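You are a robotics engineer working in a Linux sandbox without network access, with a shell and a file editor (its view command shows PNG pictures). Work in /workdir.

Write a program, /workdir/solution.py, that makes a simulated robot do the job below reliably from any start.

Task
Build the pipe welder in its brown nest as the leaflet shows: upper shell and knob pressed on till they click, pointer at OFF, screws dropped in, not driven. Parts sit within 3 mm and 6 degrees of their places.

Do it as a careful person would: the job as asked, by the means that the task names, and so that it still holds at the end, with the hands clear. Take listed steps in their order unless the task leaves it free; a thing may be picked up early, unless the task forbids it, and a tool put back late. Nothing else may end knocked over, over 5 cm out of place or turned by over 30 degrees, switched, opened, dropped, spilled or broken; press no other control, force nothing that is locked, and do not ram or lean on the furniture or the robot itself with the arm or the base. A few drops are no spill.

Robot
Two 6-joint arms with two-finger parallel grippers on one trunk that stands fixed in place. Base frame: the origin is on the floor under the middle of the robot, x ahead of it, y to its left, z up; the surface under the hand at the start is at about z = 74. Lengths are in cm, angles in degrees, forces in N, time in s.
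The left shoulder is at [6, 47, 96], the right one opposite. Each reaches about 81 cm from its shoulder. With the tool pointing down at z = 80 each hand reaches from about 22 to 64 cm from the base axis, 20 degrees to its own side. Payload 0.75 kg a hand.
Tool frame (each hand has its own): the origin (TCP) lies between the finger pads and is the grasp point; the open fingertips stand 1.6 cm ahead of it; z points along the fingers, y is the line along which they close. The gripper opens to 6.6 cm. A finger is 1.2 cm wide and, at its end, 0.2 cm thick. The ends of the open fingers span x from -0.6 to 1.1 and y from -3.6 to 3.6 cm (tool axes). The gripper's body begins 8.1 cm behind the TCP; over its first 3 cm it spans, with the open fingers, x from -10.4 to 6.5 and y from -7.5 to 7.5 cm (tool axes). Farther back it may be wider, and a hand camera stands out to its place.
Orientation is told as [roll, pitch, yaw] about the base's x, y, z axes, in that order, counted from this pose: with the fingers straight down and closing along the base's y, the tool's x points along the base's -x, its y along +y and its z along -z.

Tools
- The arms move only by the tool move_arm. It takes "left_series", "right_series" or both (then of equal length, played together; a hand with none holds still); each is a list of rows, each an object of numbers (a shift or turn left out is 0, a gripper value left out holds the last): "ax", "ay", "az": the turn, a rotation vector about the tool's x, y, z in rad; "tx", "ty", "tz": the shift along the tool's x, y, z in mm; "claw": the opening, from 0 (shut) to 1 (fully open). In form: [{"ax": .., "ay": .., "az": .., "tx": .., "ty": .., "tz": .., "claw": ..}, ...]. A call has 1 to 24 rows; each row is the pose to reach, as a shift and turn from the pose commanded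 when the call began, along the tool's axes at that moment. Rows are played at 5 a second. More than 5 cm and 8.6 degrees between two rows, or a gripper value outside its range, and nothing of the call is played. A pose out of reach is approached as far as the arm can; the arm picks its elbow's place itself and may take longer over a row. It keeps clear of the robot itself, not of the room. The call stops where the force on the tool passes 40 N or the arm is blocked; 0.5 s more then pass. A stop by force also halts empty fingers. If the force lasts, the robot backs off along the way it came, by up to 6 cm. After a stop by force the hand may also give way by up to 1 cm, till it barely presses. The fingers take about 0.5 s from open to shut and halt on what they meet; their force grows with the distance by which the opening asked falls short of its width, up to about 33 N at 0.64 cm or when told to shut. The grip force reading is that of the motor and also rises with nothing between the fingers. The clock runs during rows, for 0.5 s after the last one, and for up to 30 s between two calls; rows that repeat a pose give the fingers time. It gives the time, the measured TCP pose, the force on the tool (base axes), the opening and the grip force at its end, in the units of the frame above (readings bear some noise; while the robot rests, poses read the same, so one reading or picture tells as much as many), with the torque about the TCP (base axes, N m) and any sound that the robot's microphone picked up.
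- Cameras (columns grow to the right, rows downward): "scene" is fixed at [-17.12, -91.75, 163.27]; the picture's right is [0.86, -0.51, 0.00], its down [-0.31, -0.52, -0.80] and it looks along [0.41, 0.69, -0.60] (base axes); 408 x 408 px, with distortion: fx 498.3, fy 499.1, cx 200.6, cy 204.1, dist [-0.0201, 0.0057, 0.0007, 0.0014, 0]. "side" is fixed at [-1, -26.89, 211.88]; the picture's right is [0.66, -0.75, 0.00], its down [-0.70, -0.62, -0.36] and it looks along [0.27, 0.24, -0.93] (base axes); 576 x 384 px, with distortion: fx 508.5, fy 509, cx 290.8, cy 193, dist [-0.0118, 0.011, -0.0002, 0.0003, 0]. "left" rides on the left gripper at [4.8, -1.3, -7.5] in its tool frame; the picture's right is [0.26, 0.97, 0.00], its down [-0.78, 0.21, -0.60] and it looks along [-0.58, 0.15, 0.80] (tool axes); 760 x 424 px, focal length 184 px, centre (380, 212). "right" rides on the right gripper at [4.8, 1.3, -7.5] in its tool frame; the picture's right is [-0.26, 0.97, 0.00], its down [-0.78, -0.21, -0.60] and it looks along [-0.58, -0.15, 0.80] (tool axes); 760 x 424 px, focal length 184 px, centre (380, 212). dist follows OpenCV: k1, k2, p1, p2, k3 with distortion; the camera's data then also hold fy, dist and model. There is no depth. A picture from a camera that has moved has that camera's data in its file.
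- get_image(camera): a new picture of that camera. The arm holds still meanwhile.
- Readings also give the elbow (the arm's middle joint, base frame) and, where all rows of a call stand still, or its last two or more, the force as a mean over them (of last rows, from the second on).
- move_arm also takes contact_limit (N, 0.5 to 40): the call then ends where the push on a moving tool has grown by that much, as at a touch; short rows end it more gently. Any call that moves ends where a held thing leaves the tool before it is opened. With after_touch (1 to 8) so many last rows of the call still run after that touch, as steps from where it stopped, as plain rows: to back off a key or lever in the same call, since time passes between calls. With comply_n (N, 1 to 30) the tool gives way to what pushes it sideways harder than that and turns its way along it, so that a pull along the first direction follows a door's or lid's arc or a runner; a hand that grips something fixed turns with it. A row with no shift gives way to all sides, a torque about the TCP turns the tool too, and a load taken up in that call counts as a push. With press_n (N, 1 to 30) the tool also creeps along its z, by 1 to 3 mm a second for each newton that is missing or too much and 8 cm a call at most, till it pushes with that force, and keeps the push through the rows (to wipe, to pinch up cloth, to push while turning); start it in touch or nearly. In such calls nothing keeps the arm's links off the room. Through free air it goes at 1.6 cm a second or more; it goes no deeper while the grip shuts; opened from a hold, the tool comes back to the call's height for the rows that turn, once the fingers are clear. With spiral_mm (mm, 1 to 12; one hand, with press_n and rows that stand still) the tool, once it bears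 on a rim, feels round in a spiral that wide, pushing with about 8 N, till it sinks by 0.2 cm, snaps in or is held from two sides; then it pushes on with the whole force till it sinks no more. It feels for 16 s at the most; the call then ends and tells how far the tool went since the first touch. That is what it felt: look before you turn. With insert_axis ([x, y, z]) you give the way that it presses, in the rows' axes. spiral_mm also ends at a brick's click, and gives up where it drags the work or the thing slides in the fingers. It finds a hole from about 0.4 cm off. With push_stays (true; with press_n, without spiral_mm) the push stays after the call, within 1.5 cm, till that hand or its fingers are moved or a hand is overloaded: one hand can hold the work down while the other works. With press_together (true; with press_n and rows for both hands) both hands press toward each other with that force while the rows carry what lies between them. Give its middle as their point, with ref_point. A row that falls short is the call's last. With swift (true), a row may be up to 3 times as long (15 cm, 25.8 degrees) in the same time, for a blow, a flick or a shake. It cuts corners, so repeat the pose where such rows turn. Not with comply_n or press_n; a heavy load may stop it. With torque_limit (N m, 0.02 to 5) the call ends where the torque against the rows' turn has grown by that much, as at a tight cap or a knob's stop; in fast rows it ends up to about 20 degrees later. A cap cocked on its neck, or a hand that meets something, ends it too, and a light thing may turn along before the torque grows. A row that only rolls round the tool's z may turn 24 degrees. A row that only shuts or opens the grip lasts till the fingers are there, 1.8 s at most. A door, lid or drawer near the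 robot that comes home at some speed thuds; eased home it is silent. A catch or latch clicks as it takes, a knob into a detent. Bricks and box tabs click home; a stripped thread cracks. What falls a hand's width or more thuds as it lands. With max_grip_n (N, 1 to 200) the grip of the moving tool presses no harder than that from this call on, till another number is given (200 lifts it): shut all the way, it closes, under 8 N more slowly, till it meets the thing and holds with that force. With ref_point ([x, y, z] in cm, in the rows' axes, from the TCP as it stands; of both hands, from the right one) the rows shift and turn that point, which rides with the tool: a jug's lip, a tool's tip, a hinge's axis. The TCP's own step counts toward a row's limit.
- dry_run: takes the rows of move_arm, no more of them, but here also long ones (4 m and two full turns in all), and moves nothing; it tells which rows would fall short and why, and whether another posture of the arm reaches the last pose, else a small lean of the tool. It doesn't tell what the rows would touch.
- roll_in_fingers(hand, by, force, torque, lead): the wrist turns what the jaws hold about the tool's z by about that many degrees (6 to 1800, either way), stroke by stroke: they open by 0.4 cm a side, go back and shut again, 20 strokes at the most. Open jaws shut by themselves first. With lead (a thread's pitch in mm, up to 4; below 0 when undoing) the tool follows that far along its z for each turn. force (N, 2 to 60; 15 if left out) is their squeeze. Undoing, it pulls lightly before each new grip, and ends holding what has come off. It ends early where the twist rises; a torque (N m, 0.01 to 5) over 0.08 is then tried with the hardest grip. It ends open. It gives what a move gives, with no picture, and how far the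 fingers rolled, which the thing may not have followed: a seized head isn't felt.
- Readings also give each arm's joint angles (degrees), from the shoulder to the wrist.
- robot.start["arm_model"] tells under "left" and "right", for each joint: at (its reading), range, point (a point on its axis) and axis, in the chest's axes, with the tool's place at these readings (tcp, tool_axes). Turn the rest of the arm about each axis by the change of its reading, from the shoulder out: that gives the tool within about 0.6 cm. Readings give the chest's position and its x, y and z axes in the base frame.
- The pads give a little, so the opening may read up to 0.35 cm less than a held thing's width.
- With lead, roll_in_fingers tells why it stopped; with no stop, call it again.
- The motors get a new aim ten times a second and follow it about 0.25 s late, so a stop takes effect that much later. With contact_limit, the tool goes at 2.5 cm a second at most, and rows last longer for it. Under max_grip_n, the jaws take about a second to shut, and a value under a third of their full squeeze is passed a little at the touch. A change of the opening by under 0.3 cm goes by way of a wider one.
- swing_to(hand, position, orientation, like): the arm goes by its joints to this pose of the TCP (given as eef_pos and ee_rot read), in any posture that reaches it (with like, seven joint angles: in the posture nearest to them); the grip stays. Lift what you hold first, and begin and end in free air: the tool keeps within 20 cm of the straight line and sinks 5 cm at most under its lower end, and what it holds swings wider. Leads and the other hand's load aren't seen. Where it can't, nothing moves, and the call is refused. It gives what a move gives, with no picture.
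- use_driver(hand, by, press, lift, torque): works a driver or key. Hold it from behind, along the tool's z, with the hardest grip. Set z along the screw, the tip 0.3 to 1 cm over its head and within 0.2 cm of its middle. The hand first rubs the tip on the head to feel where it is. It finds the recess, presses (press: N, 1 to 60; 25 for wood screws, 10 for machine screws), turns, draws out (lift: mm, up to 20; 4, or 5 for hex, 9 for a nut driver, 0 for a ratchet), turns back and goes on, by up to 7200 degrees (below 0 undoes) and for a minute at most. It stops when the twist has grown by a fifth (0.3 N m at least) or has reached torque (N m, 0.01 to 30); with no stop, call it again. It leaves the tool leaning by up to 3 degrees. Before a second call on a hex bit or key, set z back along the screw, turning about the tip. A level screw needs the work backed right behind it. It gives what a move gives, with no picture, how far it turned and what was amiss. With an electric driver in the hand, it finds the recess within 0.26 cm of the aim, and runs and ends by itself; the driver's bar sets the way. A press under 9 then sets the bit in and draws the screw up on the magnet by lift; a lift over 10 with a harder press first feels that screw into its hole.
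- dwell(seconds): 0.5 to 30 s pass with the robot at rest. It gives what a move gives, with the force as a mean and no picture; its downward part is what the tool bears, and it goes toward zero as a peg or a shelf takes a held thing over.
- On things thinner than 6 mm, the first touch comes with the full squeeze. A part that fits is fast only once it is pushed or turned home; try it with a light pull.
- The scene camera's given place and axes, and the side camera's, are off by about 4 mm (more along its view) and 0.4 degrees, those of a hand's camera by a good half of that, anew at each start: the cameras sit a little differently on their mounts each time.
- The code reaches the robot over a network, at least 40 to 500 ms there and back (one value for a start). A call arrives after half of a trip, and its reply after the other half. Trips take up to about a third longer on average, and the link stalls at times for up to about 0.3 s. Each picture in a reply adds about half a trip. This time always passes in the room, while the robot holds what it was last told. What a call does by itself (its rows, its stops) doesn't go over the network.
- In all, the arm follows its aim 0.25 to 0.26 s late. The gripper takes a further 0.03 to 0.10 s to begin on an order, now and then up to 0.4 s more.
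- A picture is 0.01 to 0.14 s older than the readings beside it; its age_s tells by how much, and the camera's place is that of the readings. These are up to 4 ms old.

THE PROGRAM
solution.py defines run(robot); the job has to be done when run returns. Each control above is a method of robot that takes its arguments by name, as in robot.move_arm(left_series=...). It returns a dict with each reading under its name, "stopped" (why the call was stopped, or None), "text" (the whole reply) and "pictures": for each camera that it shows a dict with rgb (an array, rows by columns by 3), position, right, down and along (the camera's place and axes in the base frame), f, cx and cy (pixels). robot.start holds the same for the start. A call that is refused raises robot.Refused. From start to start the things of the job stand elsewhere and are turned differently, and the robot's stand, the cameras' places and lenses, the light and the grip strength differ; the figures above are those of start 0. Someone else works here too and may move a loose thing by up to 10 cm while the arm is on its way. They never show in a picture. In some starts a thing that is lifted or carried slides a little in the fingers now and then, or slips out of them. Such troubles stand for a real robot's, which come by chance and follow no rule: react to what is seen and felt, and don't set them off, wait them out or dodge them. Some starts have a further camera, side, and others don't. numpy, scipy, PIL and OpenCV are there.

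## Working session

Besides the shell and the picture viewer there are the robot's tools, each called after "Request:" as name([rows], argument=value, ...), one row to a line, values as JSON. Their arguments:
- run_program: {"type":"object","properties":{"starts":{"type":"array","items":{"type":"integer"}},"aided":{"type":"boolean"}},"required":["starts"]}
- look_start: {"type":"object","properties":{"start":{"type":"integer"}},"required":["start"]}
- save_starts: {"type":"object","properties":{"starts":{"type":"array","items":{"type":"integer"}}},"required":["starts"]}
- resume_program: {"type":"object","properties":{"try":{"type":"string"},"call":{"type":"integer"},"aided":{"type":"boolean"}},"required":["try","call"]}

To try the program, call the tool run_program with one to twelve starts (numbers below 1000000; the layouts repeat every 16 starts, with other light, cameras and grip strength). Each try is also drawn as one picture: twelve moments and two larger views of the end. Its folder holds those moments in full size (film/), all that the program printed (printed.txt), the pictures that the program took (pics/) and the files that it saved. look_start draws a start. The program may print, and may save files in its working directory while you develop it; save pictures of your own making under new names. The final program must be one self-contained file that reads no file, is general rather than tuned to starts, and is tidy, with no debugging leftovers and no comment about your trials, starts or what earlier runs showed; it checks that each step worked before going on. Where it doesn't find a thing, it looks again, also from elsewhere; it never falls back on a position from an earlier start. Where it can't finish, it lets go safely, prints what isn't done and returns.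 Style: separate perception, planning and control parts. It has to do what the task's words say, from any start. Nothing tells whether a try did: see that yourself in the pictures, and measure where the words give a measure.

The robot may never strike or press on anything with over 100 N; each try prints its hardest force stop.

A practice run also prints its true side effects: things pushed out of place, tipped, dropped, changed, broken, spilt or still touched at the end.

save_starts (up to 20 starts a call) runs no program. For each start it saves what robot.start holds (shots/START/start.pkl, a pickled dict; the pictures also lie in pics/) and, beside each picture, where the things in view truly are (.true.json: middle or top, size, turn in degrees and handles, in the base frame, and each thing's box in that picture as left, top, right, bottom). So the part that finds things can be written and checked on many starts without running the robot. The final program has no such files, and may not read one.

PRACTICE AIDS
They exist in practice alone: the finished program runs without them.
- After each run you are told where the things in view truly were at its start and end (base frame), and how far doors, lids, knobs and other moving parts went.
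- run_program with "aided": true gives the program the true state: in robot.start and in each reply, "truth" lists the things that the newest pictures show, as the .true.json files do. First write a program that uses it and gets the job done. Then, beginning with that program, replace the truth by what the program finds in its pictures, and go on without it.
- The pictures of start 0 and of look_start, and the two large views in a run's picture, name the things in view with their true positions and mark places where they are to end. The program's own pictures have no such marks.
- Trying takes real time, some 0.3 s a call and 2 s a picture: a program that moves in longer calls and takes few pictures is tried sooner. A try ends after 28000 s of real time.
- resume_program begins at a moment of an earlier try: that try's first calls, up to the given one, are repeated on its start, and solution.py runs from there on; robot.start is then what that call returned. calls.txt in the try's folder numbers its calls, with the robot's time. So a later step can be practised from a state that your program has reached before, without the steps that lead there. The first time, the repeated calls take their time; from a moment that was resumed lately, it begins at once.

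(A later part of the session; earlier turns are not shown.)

```bash
cd /workdir; ls -R runs; head -c 3500 runs/002_start0/printed.txt; cat runs/002_start0/calls.txt
```

```text
runs:
002_start0

runs/002_start0:
calls.txt
film
film.png
pics
printed.txt
solution.py

runs/002_start0/film:
00_0s.png
01_0s.png
02_0s.png
03_0s.png
04_0s.png
05_0s.png
06_4s.png
07_4s.png
08_4s.png
09_4s.png
10_4s.png
11_4s.png

runs/002_start0/pics:
000_left.json
000_left.png
000_right.json
000_right.png
000_scene.json
000_scene.png
000_side.json
000_side.png
002_left.json
002_left.png
004_left.json
004_left.png
/workdir/runs/002_start0 ['.link', 'solution.py', 'printed.txt', 'pics'] 3.13.15 (main, Aug  5 2026, 12:25:43) [GCC 15.3.0] 2
['Refused', 'start']
True
['lower shell', 'heater unit', 'green indicator', 'red indicator', 'lamp keeper', 'shaft bush', 'dial thermostat', 'terminal block', 'blue capacitor', 'rocker switch', 'mains inlet', 'mica shield', 'upper shell', 'pointer knob', 'leaflet']
clock: 1.3
left_eef_pos: [44.63, 12.4, 91.24]
left_ee_rot: [1.1, -18.7, -0.2]
left_contact_force: [-3.1, 3.6, -0.3]
left_moment: [0.05, 0.13, 0.06]
left_finger_gap: 6.61
left_grip_force: 0.1
left_joint angles: [47.3, 27.6, 0.0, 81.3, -16.6, 60.0, 54.2]
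left_elbow: [19.01, 32.91, 119.8]
right_eef_pos: [26.33, -11.89, 108.22]
right_ee_rot: [-0.8, 0.4, 0.2]
right_contact_force: [-1.3, -0.9, 0.4]
right_moment: [0.11, -0.06, 0.01]
right_finger_gap: 6.61
right_grip_force: 0.0
right_joint angles: [59.9, 10.1, 0.0, 72.8, 0.0, 98.0, 59.7]
right_elbow: [11.59, -37.39, 124.5]
chest position: [-0.02, 0.04, 96.0]
chest axes: [[1.0, 0.0, 0.0], [0.0, 1.0, 0.0], [0.0, 0.0, 1.0]]
taken dict_keys(['stopped', 'text', 'taken', 'truth', 'pictures'])
clock: 2.8
left_eef_pos: [49.71, 12.21, 87.41]
left_ee_rot: [0.6, -29.0, 0.1]
left_contact_force: [-1.1, 1.6, 2.5]
left_moment: [0.06, 0.12, 0.04]
left_finger_gap: 6.61
left_grip_force: 0.0
left_joint angles: [45.8, 33.8, 0.0, 81.3, -28.5, 47.9, 62.2]
left_elbow: [21.09, 31.52, 117.58]
right_eef_pos: [26.33, -11.89, 108.22]
right_ee_rot: [-0.8, 0.4, 0.2]
right_contact_force: [-0.5, -1.4, -0.7]
right_moment: [0.08, -0.03, 0.04]
right_finger_gap: 6.61
right_grip_force: 0.0
right_joint angles: [59.9, 10.1, 0.0, 72.8, 0.0, 98.0, 59.7]
right_elbow: [11.59, -37.39, 124.5]
chest position: [-0.02, 0.04, 96.0]
chest axes: [[1.0, 0.0, 0.0], [0.0, 1.0, 0.0], [0.0, 0.0, 1.0]]
taken dict_keys(['stopped', 'text', 'taken', 'truth', 'pictures'])
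clock: 4.0
left_eef_pos: [49.48, 12.23, 87.28]
left_ee_rot: [1.1, -28.8, -0.3]
left_contact_force: [4.8, -5.0, -1.3]
left_moment: [-0.06, -0.04, -0.06]
left_finger_gap: 6.61
left_grip_force: 0.1
left_joint angles: [46.0, 33.9, 0.0, 81.4, -28.7, 48.3, 62.2]
left_elbow: [21.01, 31.41, 117.58]
right_eef_pos: [26.33, -11.89, 108.23]
right_ee_rot: [-0.8, 0.4, 0.2]
right_contact_force: [0.0, 0.0, -1.3]
right_moment: [0.09, -0.03, 0.01]
right_finger_gap: 6.61
right_grip_force: 0.1
right_joint angles: [59.9, 10.1, 0.0, 72.8, 0.0, 98.0, 59.7]
right_elbow: [11.59, -37.39, 124.5]
left joints allow a turn about the tool's z of: [230.0, -110.0]
chest position: [-0.02, 0.04, 96.0]
chest axes: [[1.0, 0.0, 0.0], [0.0, 1.0, 0.0], [0.0, 0.0, 1.0]] dict_keys([])
{'stopped': None, 'text': 'every row is in reach', 'every row is in reach': '', 'truth': [{'name': 'lower shell', 'centre': [32.2, 34.4, 74.9], 'size': [14.1, 11.1, 1.9], 'yaw': -92.0, 'tilt': 0, 'foot_top_z': [74.0, 75.9]}, {'name': 'heater unit', 'centre': [55.9, 24.5, 75.8], 'size': [17.1, 5.5, 3.6], 'yaw': 88.0, 'tilt': 0, 'foot_top_z': [74.0, 77.6]}, {'name': 'lamp keeper', 'centre': [28.6, -10.1, 74.6], 'size': [1.2, 2.6, 1.2], 'yaw': -45.0, 'tilt': 0, 'foot_top_z': [74.0, 75.2]}, {'name': 'shaft bush', 'centre': [42.8, -27.2, 74.6], 'size': [1.4, 1.4, 1.2], 'yaw': -102.0, 'tilt': 0, 'foot_top_z': [74.0, 75.2]}, {'name': 'dial thermostat', 'centre': [55.0, -13.7, 76.1], 'size': [2.0, 3.0, 4.2], 'yaw': -174.0, 'tilt': 0, 'foot_top_z': [74.0, 78.2]}, {'name': 'terminal block', 'centre': [63.6, -31.3, 75.0], 'size': [1.6, 2.2, 2.0], 'yaw': 81.0, 'tilt': 0, 'fo1 1.3 s swing_to
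2 1.5 s get_image
3 2.8 s swing_to
4 3.0 s get_image
5 4.0 s move_arm
6 4.2 s dry_run
```

View /workdir/runs/002_start0/film.png

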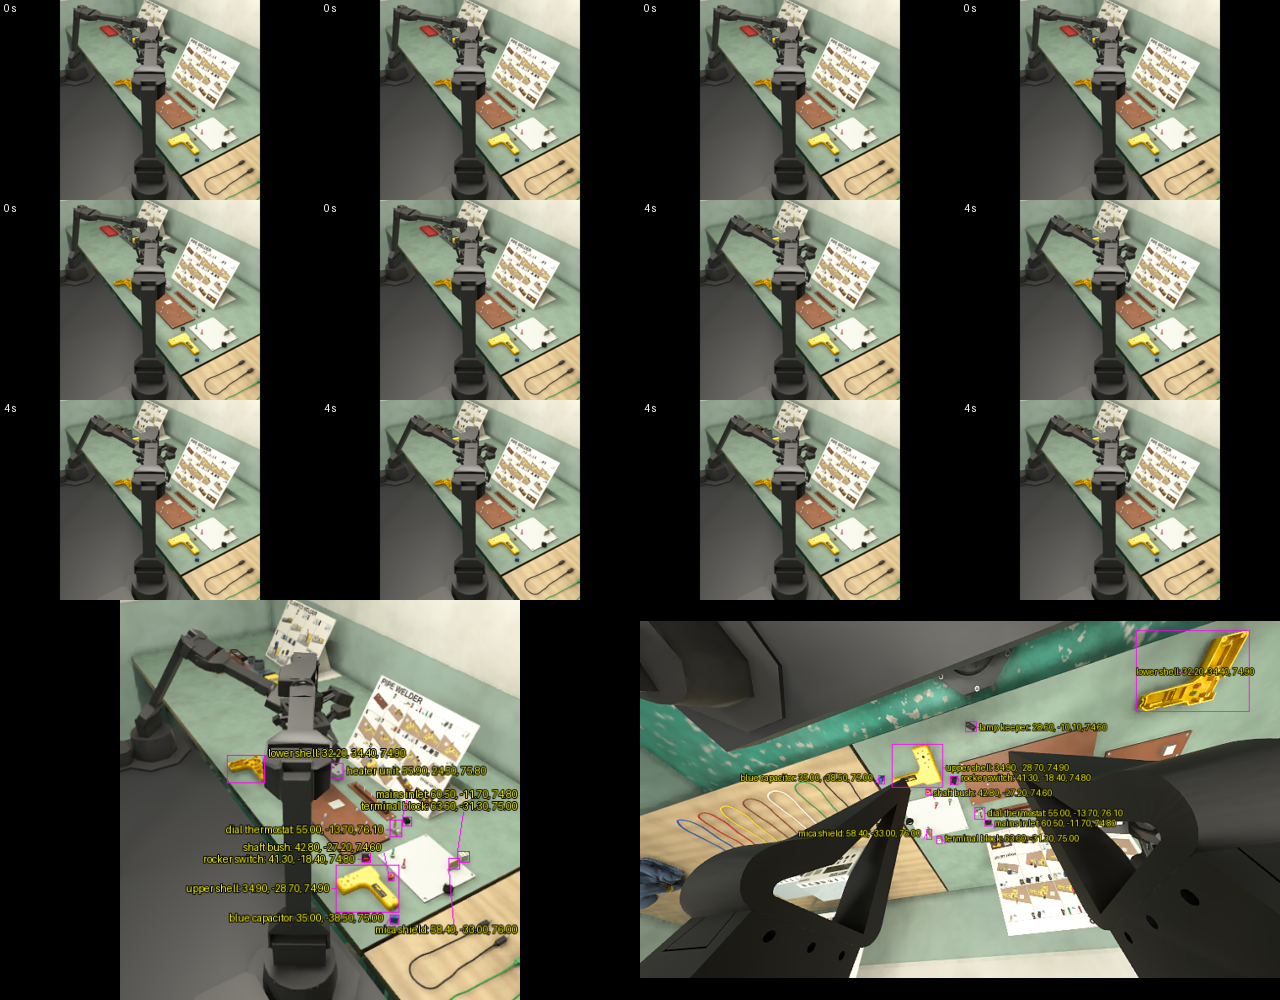

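View /workdir/runs/002_start0/pics/004_left.png

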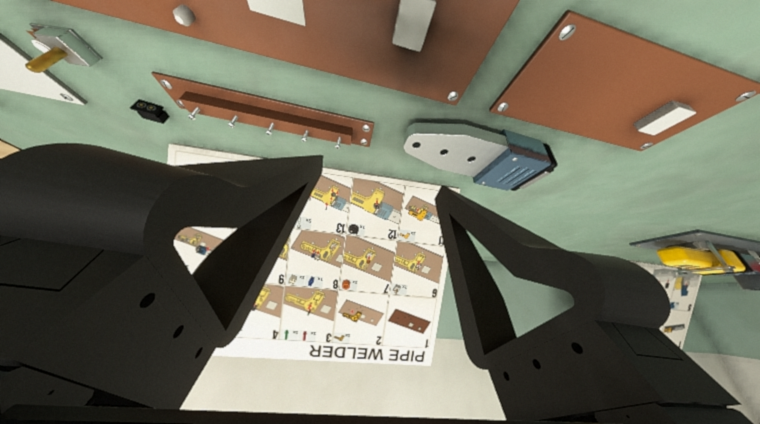

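```bash
cd /workdir; mkdir -p dev; cat > dev/base.py <<'EOF'
import numpy as np, os, sys, time, pickle, json, cv2
from scipy.spatial.transform import Rotation as Rot
R0=np.diag([-1.,1,-1])
def rot_of(rpy): return Rot.from_euler('xyz',rpy,degrees=True).as_matrix()@R0
def rpy_of(R): return Rot.from_matrix(R@R0.T).as_euler('xyz',degrees=True)
def ortho(M):
    u,_,v=np.linalg.svd(M); return u@v
CAM={'left':(np.array([4.8,-1.3,-7.5]),ortho(np.array([[0.26,0.97,0],[-0.78,0.21,-0.60],[-0.58,0.15,0.80]]).T)),
'right':(np.array([4.8,1.3,-7.5]),ortho(np.array([[-0.26,0.97,0],[-0.78,-0.21,-0.60],[-0.58,-0.15,0.80]]).T))}
def Rz(d): return Rot.from_euler('z',d,degrees=True).as_matrix()
def Ry(d): return Rot.from_euler('y',d,degrees=True).as_matrix()
def Rx(d): return Rot.from_euler('x',d,degrees=True).as_matrix()
def load(path):
    j=json.load(open(path.replace('.png','.json')))
    p={k:(np.array(v) if isinstance(v,list) else v) for k,v in j.items()}
    p['rgb']=cv2.imread(path)[...,::-1].copy()
    return p
EOF
cat > solution.py <<'EOF'
import sys; sys.path.insert(0,'/workdir/dev')
from base import *
def run(robot):
    c=np.array([70.6,-2.9,87.3])
    up=np.array([np.sin(np.radians(36)),0,np.cos(np.radians(36))]); n=np.array([-up[2],0,up[0]])
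    for hand,ys in (('left',[15,5,-3]),('right',[-15,-5])):
        sg=1 if hand=='left' else -1
        robot.swing_to(hand=hand,position=[45,sg*20,100],orientation=[0,-40,0])
        for y in ys:
          for v in (12,3,-5):
            pos=c+[0,y,0]+up*v+n*4.5
            try:
                r=robot.swing_to(hand=hand,position=list(pos),orientation=[0,-45,0])
                print(hand,pos,r[hand+'_eef_pos'],r['stopped'])
                r=robot.get_image(camera=hand)
            except robot.Refused as e: print('refused',pos,e)
        robot.swing_to(hand=hand,position=[45,sg*30,100],orientation=[0,-40,0])
EOF
```

```text
(no output)
```

Request:
run_program(starts=[6])

```text
start 6: the program ran to its end; ended at 22 s after 24 calls; force stops 0; side effects: none; picture: runs/003_start6/film.png
truly, at the start (base frame, cm): lower shell middle [31.3, 42.9, 74.9], turned 2.0 degrees; heater unit middle [54.7, 29.2, 75.8], turned 83.0 degrees; green indicator middle [42.7, -26.6, 76.2], turned -90.0 degrees; red indicator middle [42.7, -31.2, 76.2], turned -90.0 degrees; lamp keeper middle [50.4, -18.8, 74.6], turned 121.0 degrees; shaft bush middle [62.0, -29.9, 74.6], turned 126.0 degrees; dial thermostat middle [56.6, -18.9, 76.1], turned 59.0 degrees; terminal block middle [46.5, -29.4, 75.6], turned -26.0 degrees; blue capacitor middle [25.9, -22.7, 75.0], turned -132.0 degrees; rocker switch middle [43.2, -23.4, 75.2], turned -30.0 degrees; mains inlet middle [60.8, -34.4, 74.8], turned 5.0 degrees; mica shield middle [53.4, -38.0, 76.0], turned -90.0 degrees; upper shell middle [28.5, -33.3, 74.9], turned -87.0 degrees; pointer knob middle [33.3, -44.3, 74.8], turned -160.0 degrees; leaflet middle [70.6, -2.9, 87.3], turned -89.0 degrees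; black test plug middle [47.1, -55.0, 74.6], turned -90.0 degrees
truly, at the end (base frame, cm): lower shell middle [31.3, 42.9, 74.9], turned 2.0 degrees; heater unit middle [54.7, 29.2, 75.8], turned 83.0 degrees; lamp keeper middle [50.4, -18.8, 74.6], turned 121.0 degrees; shaft bush middle [62.0, -29.9, 74.6], turned 126.0 degrees; dial thermostat middle [56.6, -18.9, 76.1], turned 59.0 degrees; terminal block middle [46.5, -29.4, 75.6], turned -26.0 degrees; blue capacitor middle [25.9, -22.7, 75.0], turned -132.0 degrees; rocker switch middle [43.2, -23.4, 75.2], turned -30.0 degrees; mains inlet middle [60.8, -34.4, 74.8], turned 5.0 degrees; mica shield middle [53.4, -38.0, 76.0], turned -90.0 degrees; shell screw middle [52.7, -6.5, 75.7], turned -90.0 degrees; shell screw middle [52.7, -10.0, 75.7], turned -90.0 degrees; upper shell middle [28.5, -33.3, 74.9], turned -87.0 degrees; pointer knob middle [33.3, -44.3, 74.8], turned -160.0 degrees; black test plug middle [47.1, -55.0, 74.6], turned -90.0 degrees; black test lead middle [33.7, -57.6, 74.2]
refused [74.01284655 12.1        99.65323757] it found no way there; nothing moved
left [68.72277928 12.1        92.37208462] [68.32, 12.15, 90.81] None
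left [64.02049726 12.1        85.89994866] [63.79, 12.57, 83.18] None
refused [74.01284655  2.1        99.65323757] it found no way there; nothing moved
refused [68.72277928  2.1        92.37208462] it found no way there; nothing moved
refused [64.02049726  2.1        85.89994866] it found no way there; nothing moved
refused [74.01284655 -5.9        99.65323757] it found no way there; nothing moved
refused [68.72277928 -5.9        92.37208462] it found no way there; nothing moved
refused [64.02049726 -5.9        85.89994866] it found no way there; nothing moved
refused [ 74.01284655 -17.9         99.65323757] it found no way there; nothing moved
right [ 68.72277928 -17.9         92.37208462] [68.36, -18.15, 91.11] None
right [ 64.02049726 -17.9         85.89994866] [63.6, -18.24, 83.12] None
refused [74.01284655 -7.9        99.65323757] it found no way there; nothing moved
refused [68.72277928 -7.9        92.37208462] it found no way there; nothing moved
right [64.02049726 -7.9        85.89994866] [63.63, -8.02, 84.71] None
```

```bash
cd /workdir; ls runs/003_start6/pics; python3 -c "
import cv2,numpy as np,glob
fs=sorted(glob.glob('runs/003_start6/pics/*.png'))[4:]
ims=[cv2.imread(f)[::-1,::-1] for f in fs]
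while len(ims)%2: ims.append(ims[0]*0)
cv2.imwrite('v/a.png',np.vstack([np.hstack(ims[i:i+2]) for i in range(0,len(ims),2)]))
"
```

```text
000_left.json
000_left.png
000_right.json
000_right.png
000_scene.json
000_scene.png
000_side.json
000_side.png
004_left.json
004_left.png
007_left.json
007_left.png
019_right.json
019_right.png
021_right.json
021_right.png
026_right.json
026_right.png
```

View /workdir/v/a.png

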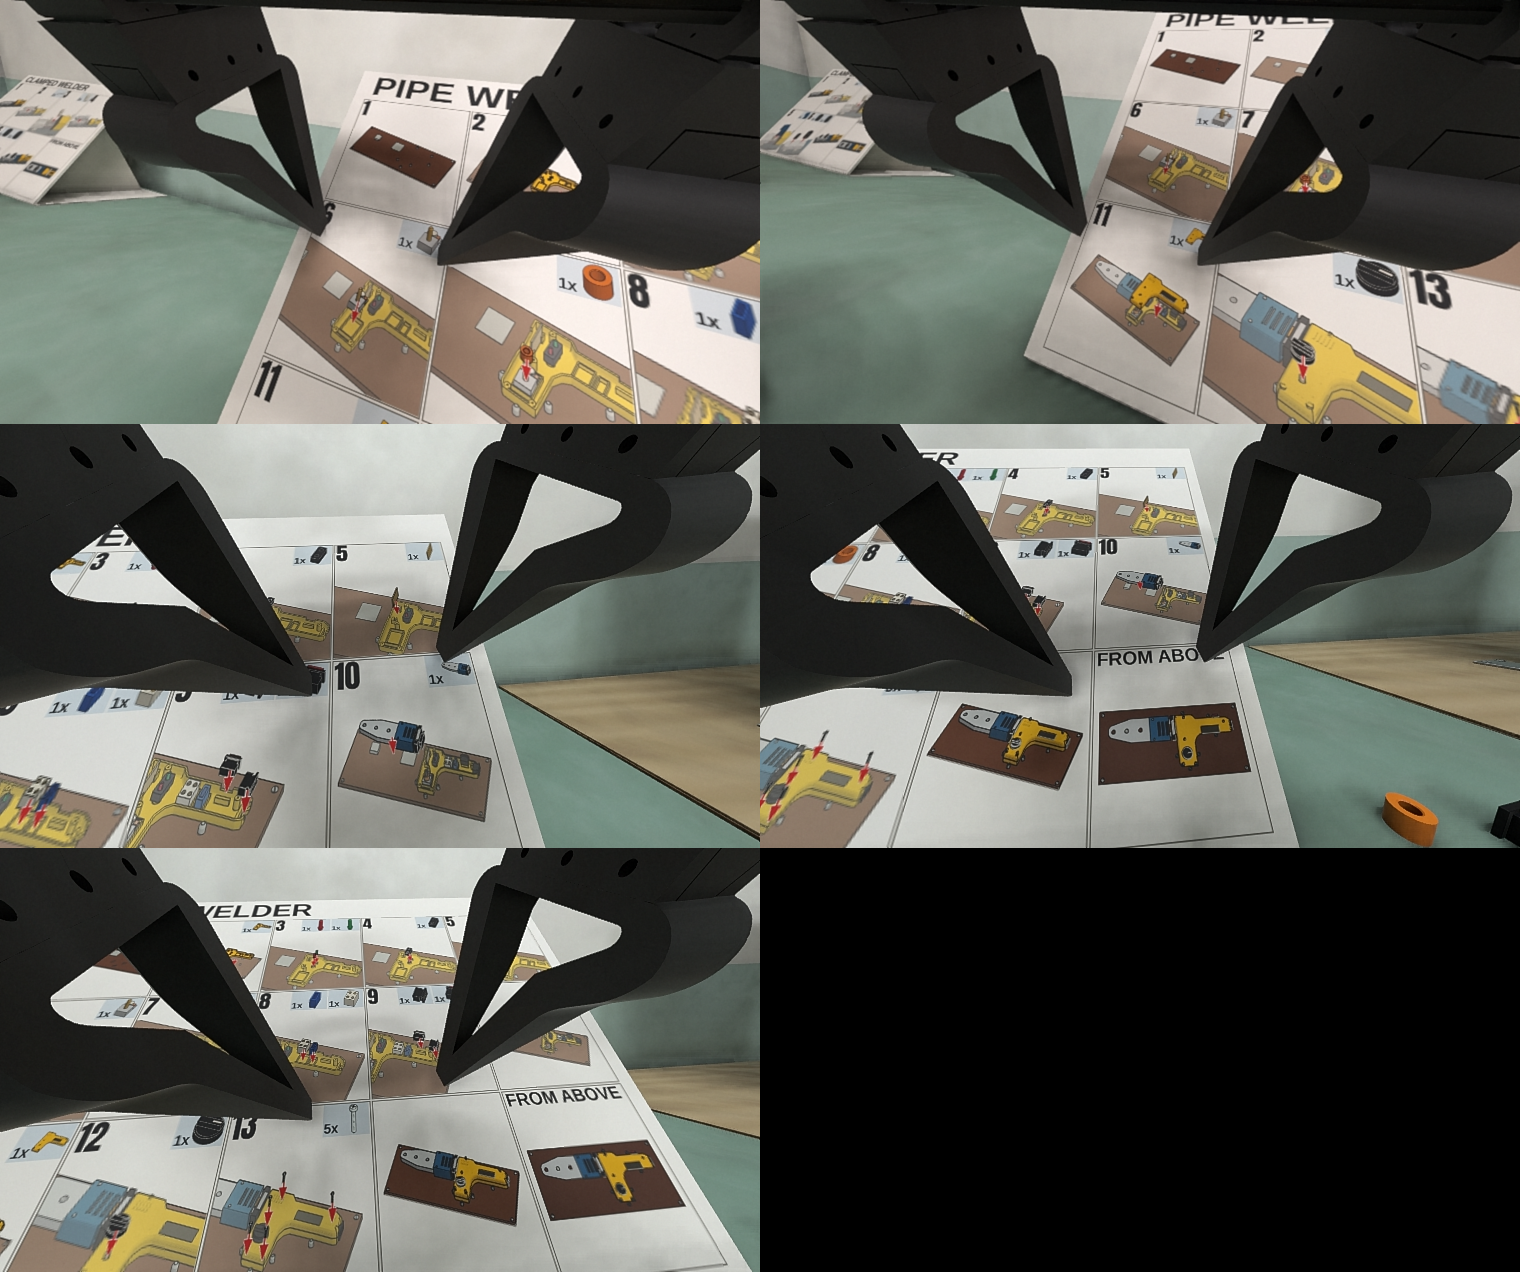

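```bash
cd /workdir; cat >> dev/base.py <<'EOF'
class Arm:
    def __init__(s,robot,hand):
        s.r=robot; s.h=hand; s.last=robot.start
        s.p=np.array(s.last[hand+'_eef_pos'],float); s.R=rot_of(s.last[hand+'_ee_rot'])
    def meas(s): return np.array(s.last[s.h+'_eef_pos']),rot_of(s.last[s.h+'_ee_rot'])
    def swing(s,p,R):
        s.last=s.r.swing_to(hand=s.h,position=[float(x) for x in p],orientation=[float(x) for x in rpy_of(R)]); s.p=np.array(p,float); s.R=R
    def row(s,p,R,claw=None):
        t=s.R.T@(p-s.p)*10; a=Rot.from_matrix(s.R.T@R).as_rotvec()
        d=dict(zip(('tx','ty','tz','ax','ay','az'),map(float,[*t,*a])))
        if claw is not None: d['claw']=float(claw)
        return d
    def play(s,poses,**kw):
        s.last=s.r.move_arm(**{s.h+'_series':[s.row(*q) for q in poses]},**kw)
        s.p,s.R=np.array(poses[-1][0],float),poses[-1][1]
        return s.last
    def go(s,p,R=None,claw=None,step=3.0,hold=0,**kw):
        p=np.array(p,float); R=s.R if R is None else R
        rv=Rot.from_matrix(s.R.T@R).as_rotvec()
        n=int(max(1,np.ceil(np.linalg.norm(p-s.p)/step),np.ceil(np.degrees(np.linalg.norm(rv))/8)))
        poses=[(s.p+(p-s.p)*k/n,s.R@Rot.from_rotvec(rv*k/n).as_matrix(),claw) for k in range(1,n+1)]
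        poses+=[poses[-1]]*hold
        for i in range(0,len(poses),24): s.play(poses[i:i+24],**kw)
        return s.last
    def pic(s): return s.r.get_image(camera=s.h)
EOF
cat > solution.py <<'EOF'
import sys; sys.path.insert(0,'/workdir/dev')
from base import *
def run(robot):
    L,R=Arm(robot,'left'),Arm(robot,'right')
    L.swing([30,35,100],R0); R.swing([30,-35,100],R0)
    t=[t for c in ('side','scene') for t in robot.get_image(camera=c)['truth'] if t['name']=='leaflet']
    print(t)
    c=np.array(t[0]['centre']); yaw=t[0]['yaw']+90
    Q=Rz(yaw)
    up=Q@np.array([np.sin(np.radians(36)),0,np.cos(np.radians(36))]); n=Q@np.array([-np.cos(np.radians(36)),0,np.sin(np.radians(36))]); lf=Q@[0,1,0]
    for A,ys in ((L,[16,8,0]),(R,[-16,-8,0])):
        sg=1 if A is L else -1
        A.swing([40,sg*20,100],Ry(-40)@R0)
        for y in ys:
          for v in (13,4,-3):
            pos=c+lf*y+up*v+n*4.0
            Rr=Rz(-sg*15)@Q@Ry(-50)@R0
            A.go(pos,Rr)
            print(A.h,pos,A.meas()[0],A.last['stopped'])
            A.pic()
        A.go([40,sg*30,100],Ry(-40)@R0)
EOF
```

```text
(no output)
```

Request:
run_program(starts=[9], aided=true)

```text
start 9: the program crashed; ended at 6 s after 4 calls; force stops 0; side effects: none; picture: runs/004_start9/film.png
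truly, at the start (base frame, cm): lower shell middle [25.8, 23.3, 74.9], turned 98.0 degrees; heater unit middle [44.0, 20.0, 75.8], turned 6.0 degrees; green indicator middle [37.7, -31.6, 76.2], turned -90.0 degrees; red indicator middle [37.7, -36.2, 76.2], turned -90.0 degrees; lamp keeper middle [57.3, -37.2, 74.6], turned -140.0 degrees; shaft bush middle [53.4, -47.0, 74.6], turned 39.0 degrees; dial thermostat middle [22.2, -26.3, 76.1], turned 34.0 degrees; terminal block middle [33.5, -44.1, 75.0], turned -177.0 degrees; blue capacitor middle [45.4, -39.0, 75.6], turned 99.0 degrees; rocker switch middle [41.0, -33.5, 75.4], turned 146.0 degrees; mains inlet middle [44.4, -22.4, 74.8], turned 168.0 degrees; mica shield middle [48.4, -43.0, 76.0], turned -90.0 degrees; shell screw middle [47.7, -1.0, 75.7], turned -90.0 degrees; shell screw middle [47.7, -4.5, 75.7], turned -90.0 degrees; upper shell middle [23.4, -40.3, 74.9], turned -101.0 degrees; pointer knob middle [34.8, -49.0, 75.1], turned -22.0 degrees
truly, at the end (base frame, cm): lower shell middle [25.8, 23.3, 74.9], turned 98.0 degrees; heater unit middle [44.0, 20.0, 75.8], turned 6.0 degrees; green indicator middle [37.7, -31.6, 76.2], turned -90.0 degrees; red indicator middle [37.7, -36.2, 76.2], turned -90.0 degrees; lamp keeper middle [57.3, -37.2, 74.6], turned -140.0 degrees; shaft bush middle [53.4, -47.0, 74.6], turned 39.0 degrees; dial thermostat middle [22.2, -26.3, 76.1], turned 34.0 degrees; terminal block middle [33.5, -44.1, 75.0], turned -177.0 degrees; blue capacitor middle [45.4, -39.0, 75.6], turned 99.0 degrees; rocker switch middle [41.0, -33.5, 75.4], turned 146.0 degrees; mains inlet middle [44.4, -22.4, 74.8], turned 168.0 degrees; mica shield middle [48.4, -43.0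, 76.0], turned -90.0 degrees; upper shell middle [23.4, -40.3, 74.9], turned -101.0 degrees; pointer knob middle [34.8, -49.0, 75.1], turned -22.0 degrees; black test plug middle [42.1, -60.0, 74.6], turned -90.0 degrees; black test lead middle [28.7, -62.6, 74.2]
[]
Traceback (most recent call last):
  File "solution.py", line 8, in run
    c=np.array(t[0]['centre']); yaw=t[0]['yaw']+90
               ~^^^
IndexError: list index out of range
```

```bash
cd /workdir; cat >> dev/base.py <<'EOF'
def ray(p,u,v):
    x=(u-p['cx'])/p['f']; y=(v-p['cy'])/p.get('fy',p['f'])
    return p['right']*x+p['down']*y+p['along']
def hit(p,u,v,z):
    d=ray(p,u,v); return p['position']+d*(z-p['position'][2])/d[2]
EOF
python3 -c "
import sys; sys.path.insert(0,'dev')
from base import *
p=load('shots/9/pics/000_side.png')
print(hit(p,258,105,74),hit(p,428,158,74))
p=load('shots/6/pics/000_side.png')
print(hit(p,252,98,74),hit(p,418,108,74))
"
```

```text
[57.11985151 12.80012632 74.        ] [ 58.3620582  -29.52854873  74.        ]
[59.71151461 19.1006544  74.        ] [ 61.41335885 -26.33189346  74.        ]
```

```bash
cd /workdir; python3 - <<'EOF'
s=open('solution.py').read()
a=s.index("    t=[t for"); b=s.index("    Q=Rz")
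s=s[:a]+"    c=np.array([67.8,-7.8,87.3]); yaw=1.5\n"+s[b:]
s=s.replace("(L,[16,8,0]),(R,[-16,-8,0])","(L,[16,8]),(R,[-16,-8,0,8])")
open('solution.py','w').write(s)
EOF
```

```text
(no output)
```

Request:
run_program(starts=[9])

```text
start 9: the program ran to its end; ended at 65 s after 42 calls; force stops 0; side effects: none; picture: runs/005_start9/film.png
truly, at the start (base frame, cm): lower shell middle [25.8, 23.3, 74.9], turned 98.0 degrees; heater unit middle [44.0, 20.0, 75.8], turned 6.0 degrees; green indicator middle [37.7, -31.6, 76.2], turned -90.0 degrees; red indicator middle [37.7, -36.2, 76.2], turned -90.0 degrees; lamp keeper middle [57.3, -37.2, 74.6], turned -140.0 degrees; shaft bush middle [53.4, -47.0, 74.6], turned 39.0 degrees; dial thermostat middle [22.2, -26.3, 76.1], turned 34.0 degrees; terminal block middle [33.5, -44.1, 75.0], turned -177.0 degrees; blue capacitor middle [45.4, -39.0, 75.6], turned 99.0 degrees; rocker switch middle [41.0, -33.5, 75.4], turned 146.0 degrees; mains inlet middle [44.4, -22.4, 74.8], turned 168.0 degrees; mica shield middle [48.4, -43.0, 76.0], turned -90.0 degrees; shell screw middle [47.7, -1.0, 75.7], turned -90.0 degrees; shell screw middle [47.7, -4.5, 75.7], turned -90.0 degrees; upper shell middle [23.4, -40.3, 74.9], turned -101.0 degrees; pointer knob middle [34.8, -49.0, 75.1], turned -22.0 degrees
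truly, at the end (base frame, cm): lower shell middle [25.8, 23.3, 74.9], turned 98.0 degrees; heater unit middle [44.0, 20.0, 75.8], turned 6.0 degrees; green indicator middle [37.7, -31.6, 76.2], turned -90.0 degrees; red indicator middle [37.7, -36.2, 76.2], turned -90.0 degrees; lamp keeper middle [57.3, -37.2, 74.6], turned -140.0 degrees; shaft bush middle [53.4, -47.0, 74.6], turned 39.0 degrees; dial thermostat middle [22.2, -26.3, 76.1], turned 34.0 degrees; terminal block middle [33.5, -44.1, 75.0], turned -177.0 degrees; blue capacitor middle [45.4, -39.0, 75.6], turned 99.0 degrees; rocker switch middle [41.0, -33.5, 75.4], turned 146.0 degrees; mains inlet middle [44.4, -22.4, 74.8], turned 168.0 degrees; mica shield middle [48.4, -43.0, 76.0], turned -90.0 degrees; shell screw middle [47.7, -8.0, 75.7], turned -90.0 degrees; shell screw middle [47.7, -11.5, 75.7], turned -90.0 degrees; shell screw middle [47.7, -15.0, 75.7], turned -90.0 degrees; upper shell middle [23.4, -40.3, 74.9], turned -101.0 degrees
left [ 71.7847996    8.30983033 100.16836194] [67.58  9.86 98.8 ] None
left [66.4965451   8.17135251 92.88720899] [62.02  9.75 90.07] None
left [62.38345827  8.06364754 87.22409003] [57.64  9.64 84.74] None
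left [ 71.99421518   0.31257173 100.16836194] [64.52  4.29 94.58] None
left [66.70596069  0.17409391 92.88720899] [59.02  4.3  85.73] None
left [6.25928739e+01 6.63889431e-02 8.72240900e+01] [54.68  4.44 80.42] None
right [ 72.62246194 -23.67920407 100.16836194] [ 72.32 -23.26  99.39] None
right [ 67.33420745 -23.81768189  92.88720899] [ 67.77 -23.46  95.1 ] None
right [ 63.22112062 -23.92538686  87.22409003] [ 63.85 -23.53  89.28] None
right [ 72.41304636 -15.68194547 100.16836194] [ 72.35 -16.39  98.2 ] None
right [ 67.12479186 -15.82042329  92.88720899] [ 66.74 -16.12  89.79] None
right [ 63.01170503 -15.92812826  87.22409003] [ 62.62 -16.39  84.54] None
right [ 72.20363077  -7.68468687 100.16836194] [ 69.71 -10.13  95.41] None
right [66.91537627 -7.82316469 92.88720899] [ 64.08 -10.31  86.63] None
right [62.80228944 -7.93086966 87.22409003] [ 59.89 -10.55  81.28] None
right [ 71.99421518   0.31257173 100.16836194] [66.55 -4.6  91.35] None
right [66.70596069  0.17409391 92.88720899] [60.98 -4.94 82.4 ] None
right [6.25928739e+01 6.63889431e-02 8.72240900e+01] [56.79 -5.17 77.39] None
```

```bash
cd /workdir; ls runs/005_start9/pics | grep png | tr '\n' ' '; python3 -c "
import cv2,numpy as np,glob
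fs=sorted(glob.glob('runs/005_start9/pics/*.png'))[6:]
ims=[cv2.putText(cv2.imread(f)[::-1,::-1].copy(),f[-14:],(10,30),0,1,(0,0,255),2) for f in fs]
ims=[cv2.resize(i,None,fx=.55,fy=.55,interpolation=cv2.INTER_AREA) for i in ims]
while len(ims)%3: ims.append(ims[0]*0)
cv2.imwrite('v/a.png',np.vstack([np.hstack(ims[i:i+3]) for i in range(0,len(ims),3)]))
"
```

```text
000_left.png 000_right.png 000_scene.png 000_side.png 006_left.png 009_left.png 011_left.png 014_left.png 016_left.png 018_left.png 024_right.png 027_right.png 029_right.png 032_right.png 034_right.png 036_right.png 039_right.png 041_right.png 044_right.png 046_right.png 049_right.png 051_right.png 
```

View /workdir/v/a.png

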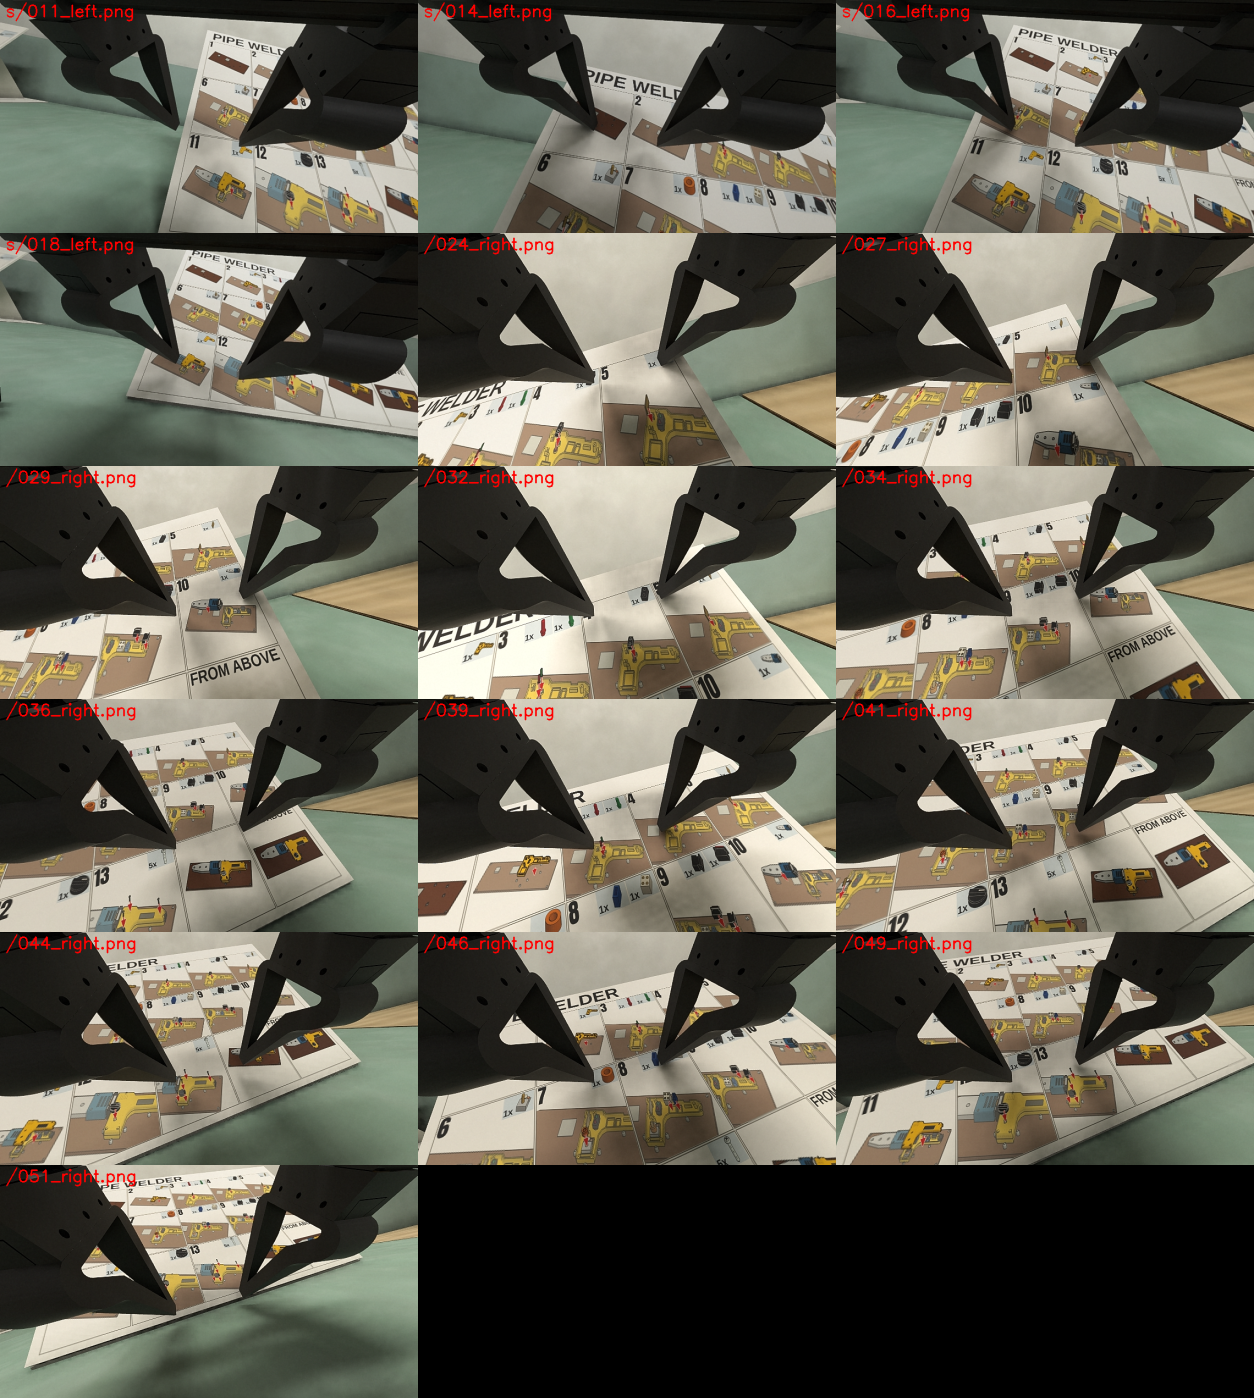

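```bash
cd /workdir; cat > dev/mosaic.py <<'EOF'
import sys; sys.path.insert(0,'/workdir/dev')
from base import *
import glob
S=50 # px per cm
W,H=42*S,33*S
def plane(c,yaw):
    Q=Rz(yaw); up=Q@np.array([np.sin(np.radians(36)),0,np.cos(np.radians(36))]); lf=Q@[0,1,0]
    o=c+lf*21+up*16.4
    return o,-lf/S,-up/S
def Hof(p,c,yaw):
    o,a,b=plane(c,yaw); R=np.array([p['right'],p['down'],p['along']]); K=np.array([[p['f'],0,p['cx']],[0,p['f'],p['cy']],[0,0,1]])
    return K@R@np.c_[a,b,o-p['position']]
items=[]
for run,c,yaw in (('005_start9',[67.8,-7.8,87.3],1.5),('003_start6',[70.6,-2.9,87.3],1)):
    fs=[f for f in sorted(glob.glob(f'runs/{run}/pics/*.png')) if '000_' not in f]
    for hand in ('left','right'):
        ps=[load(f) for f in fs if hand in f]
        mx=np.max([p['rgb'].max(2) for p in ps],0)
        m=cv2.morphologyEx((mx<75).astype(np.uint8),cv2.MORPH_OPEN,np.ones((7,7)))
        m=1-cv2.dilate(m,np.ones((7,7)))
        for p in ps: items.append(dict(p=p,m=m,H=Hof(p,np.array(c),yaw)))
def warp(it,im,s=1,fl=cv2.INTER_CUBIC): return cv2.warpPerspective(im,it['H']@np.diag([1/s,1/s,1]),(int(W*s),int(H*s)),flags=fl|cv2.WARP_INVERSE_MAP)
sift=cv2.SIFT_create()
for it in items:
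    g=cv2.cvtColor(warp(it,it['p']['rgb'],.5),cv2.COLOR_RGB2GRAY); m=warp(it,it['m'],.5,cv2.INTER_NEAREST)
    it['k'],it['d']=sift.detectAndCompute(g,m)
done=[15]; todo=[i for i in range(len(items)) if i not in done]; items[15]['A']=np.eye(3)
bf=cv2.BFMatcher()
while todo:
    P=np.vstack([cv2.perspectiveTransform(np.float32([k.pt for k in items[j]['k']])[None],items[j]['A'])[0] for j in done]); D=np.vstack([items[j]['d'] for j in done])
    best=None
    for i in todo:
        it=items[i]; ms=bf.match(it['d'],D); a=np.float32([it['k'][m.queryIdx].pt for m in ms]); b=P[[m.trainIdx for m in ms]]
        ok=np.linalg.norm(a-b,axis=1)<120
        if ok.sum()<8: continue
        A,inl=cv2.findHomography(a[ok],b[ok],cv2.RANSAC,2.5)
        if A is not None and (best is None or inl.sum()>best[0]): best=(inl.sum(),i,A)
    if best is None or best[0]<15: break
    items[best[1]]['A']=best[2]; done.append(best[1]); todo.remove(best[1])
print(len(done),todo)
out=np.zeros((H,W,3),np.uint8); cell=np.zeros((H,W),np.float32)
yy,xx=np.mgrid[0:H,0:W].astype(np.float32)
for j in done:
    it=items[j]; it['H']=it['H']@np.diag([2,2,1])@np.linalg.inv(it['A'])@np.diag([.5,.5,1])
    Hh=it['H']; w=Hh[2,0]*xx+Hh[2,1]*yy+Hh[2,2]; q=np.abs(np.linalg.det(Hh)/w**3)*warp(it,it['m'],1,cv2.INTER_NEAREST)
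    im=it['p']['rgb'].astype(np.float32); wh=np.percentile(im[it['m']>0],90,axis=0); im=np.clip(im*235/wh,0,255).astype(np.uint8)
    b=q>cell; out[b]=warp(it,im)[b]; cell[b]=q[b]
cv2.imwrite('v/leaflet.png',out[...,::-1])
cv2.imwrite('v/a.png',out[100:1150,:1300,::-1]); cv2.imwrite('v/b.png',out[100:1150,1200:,::-1]);cv2.imwrite('v/c.png',cv2.resize(out[1050:,:,::-1],None,fx=.8,fy=.8))
EOF
python3 dev/mosaic.py
```

```text
22 [0]
```

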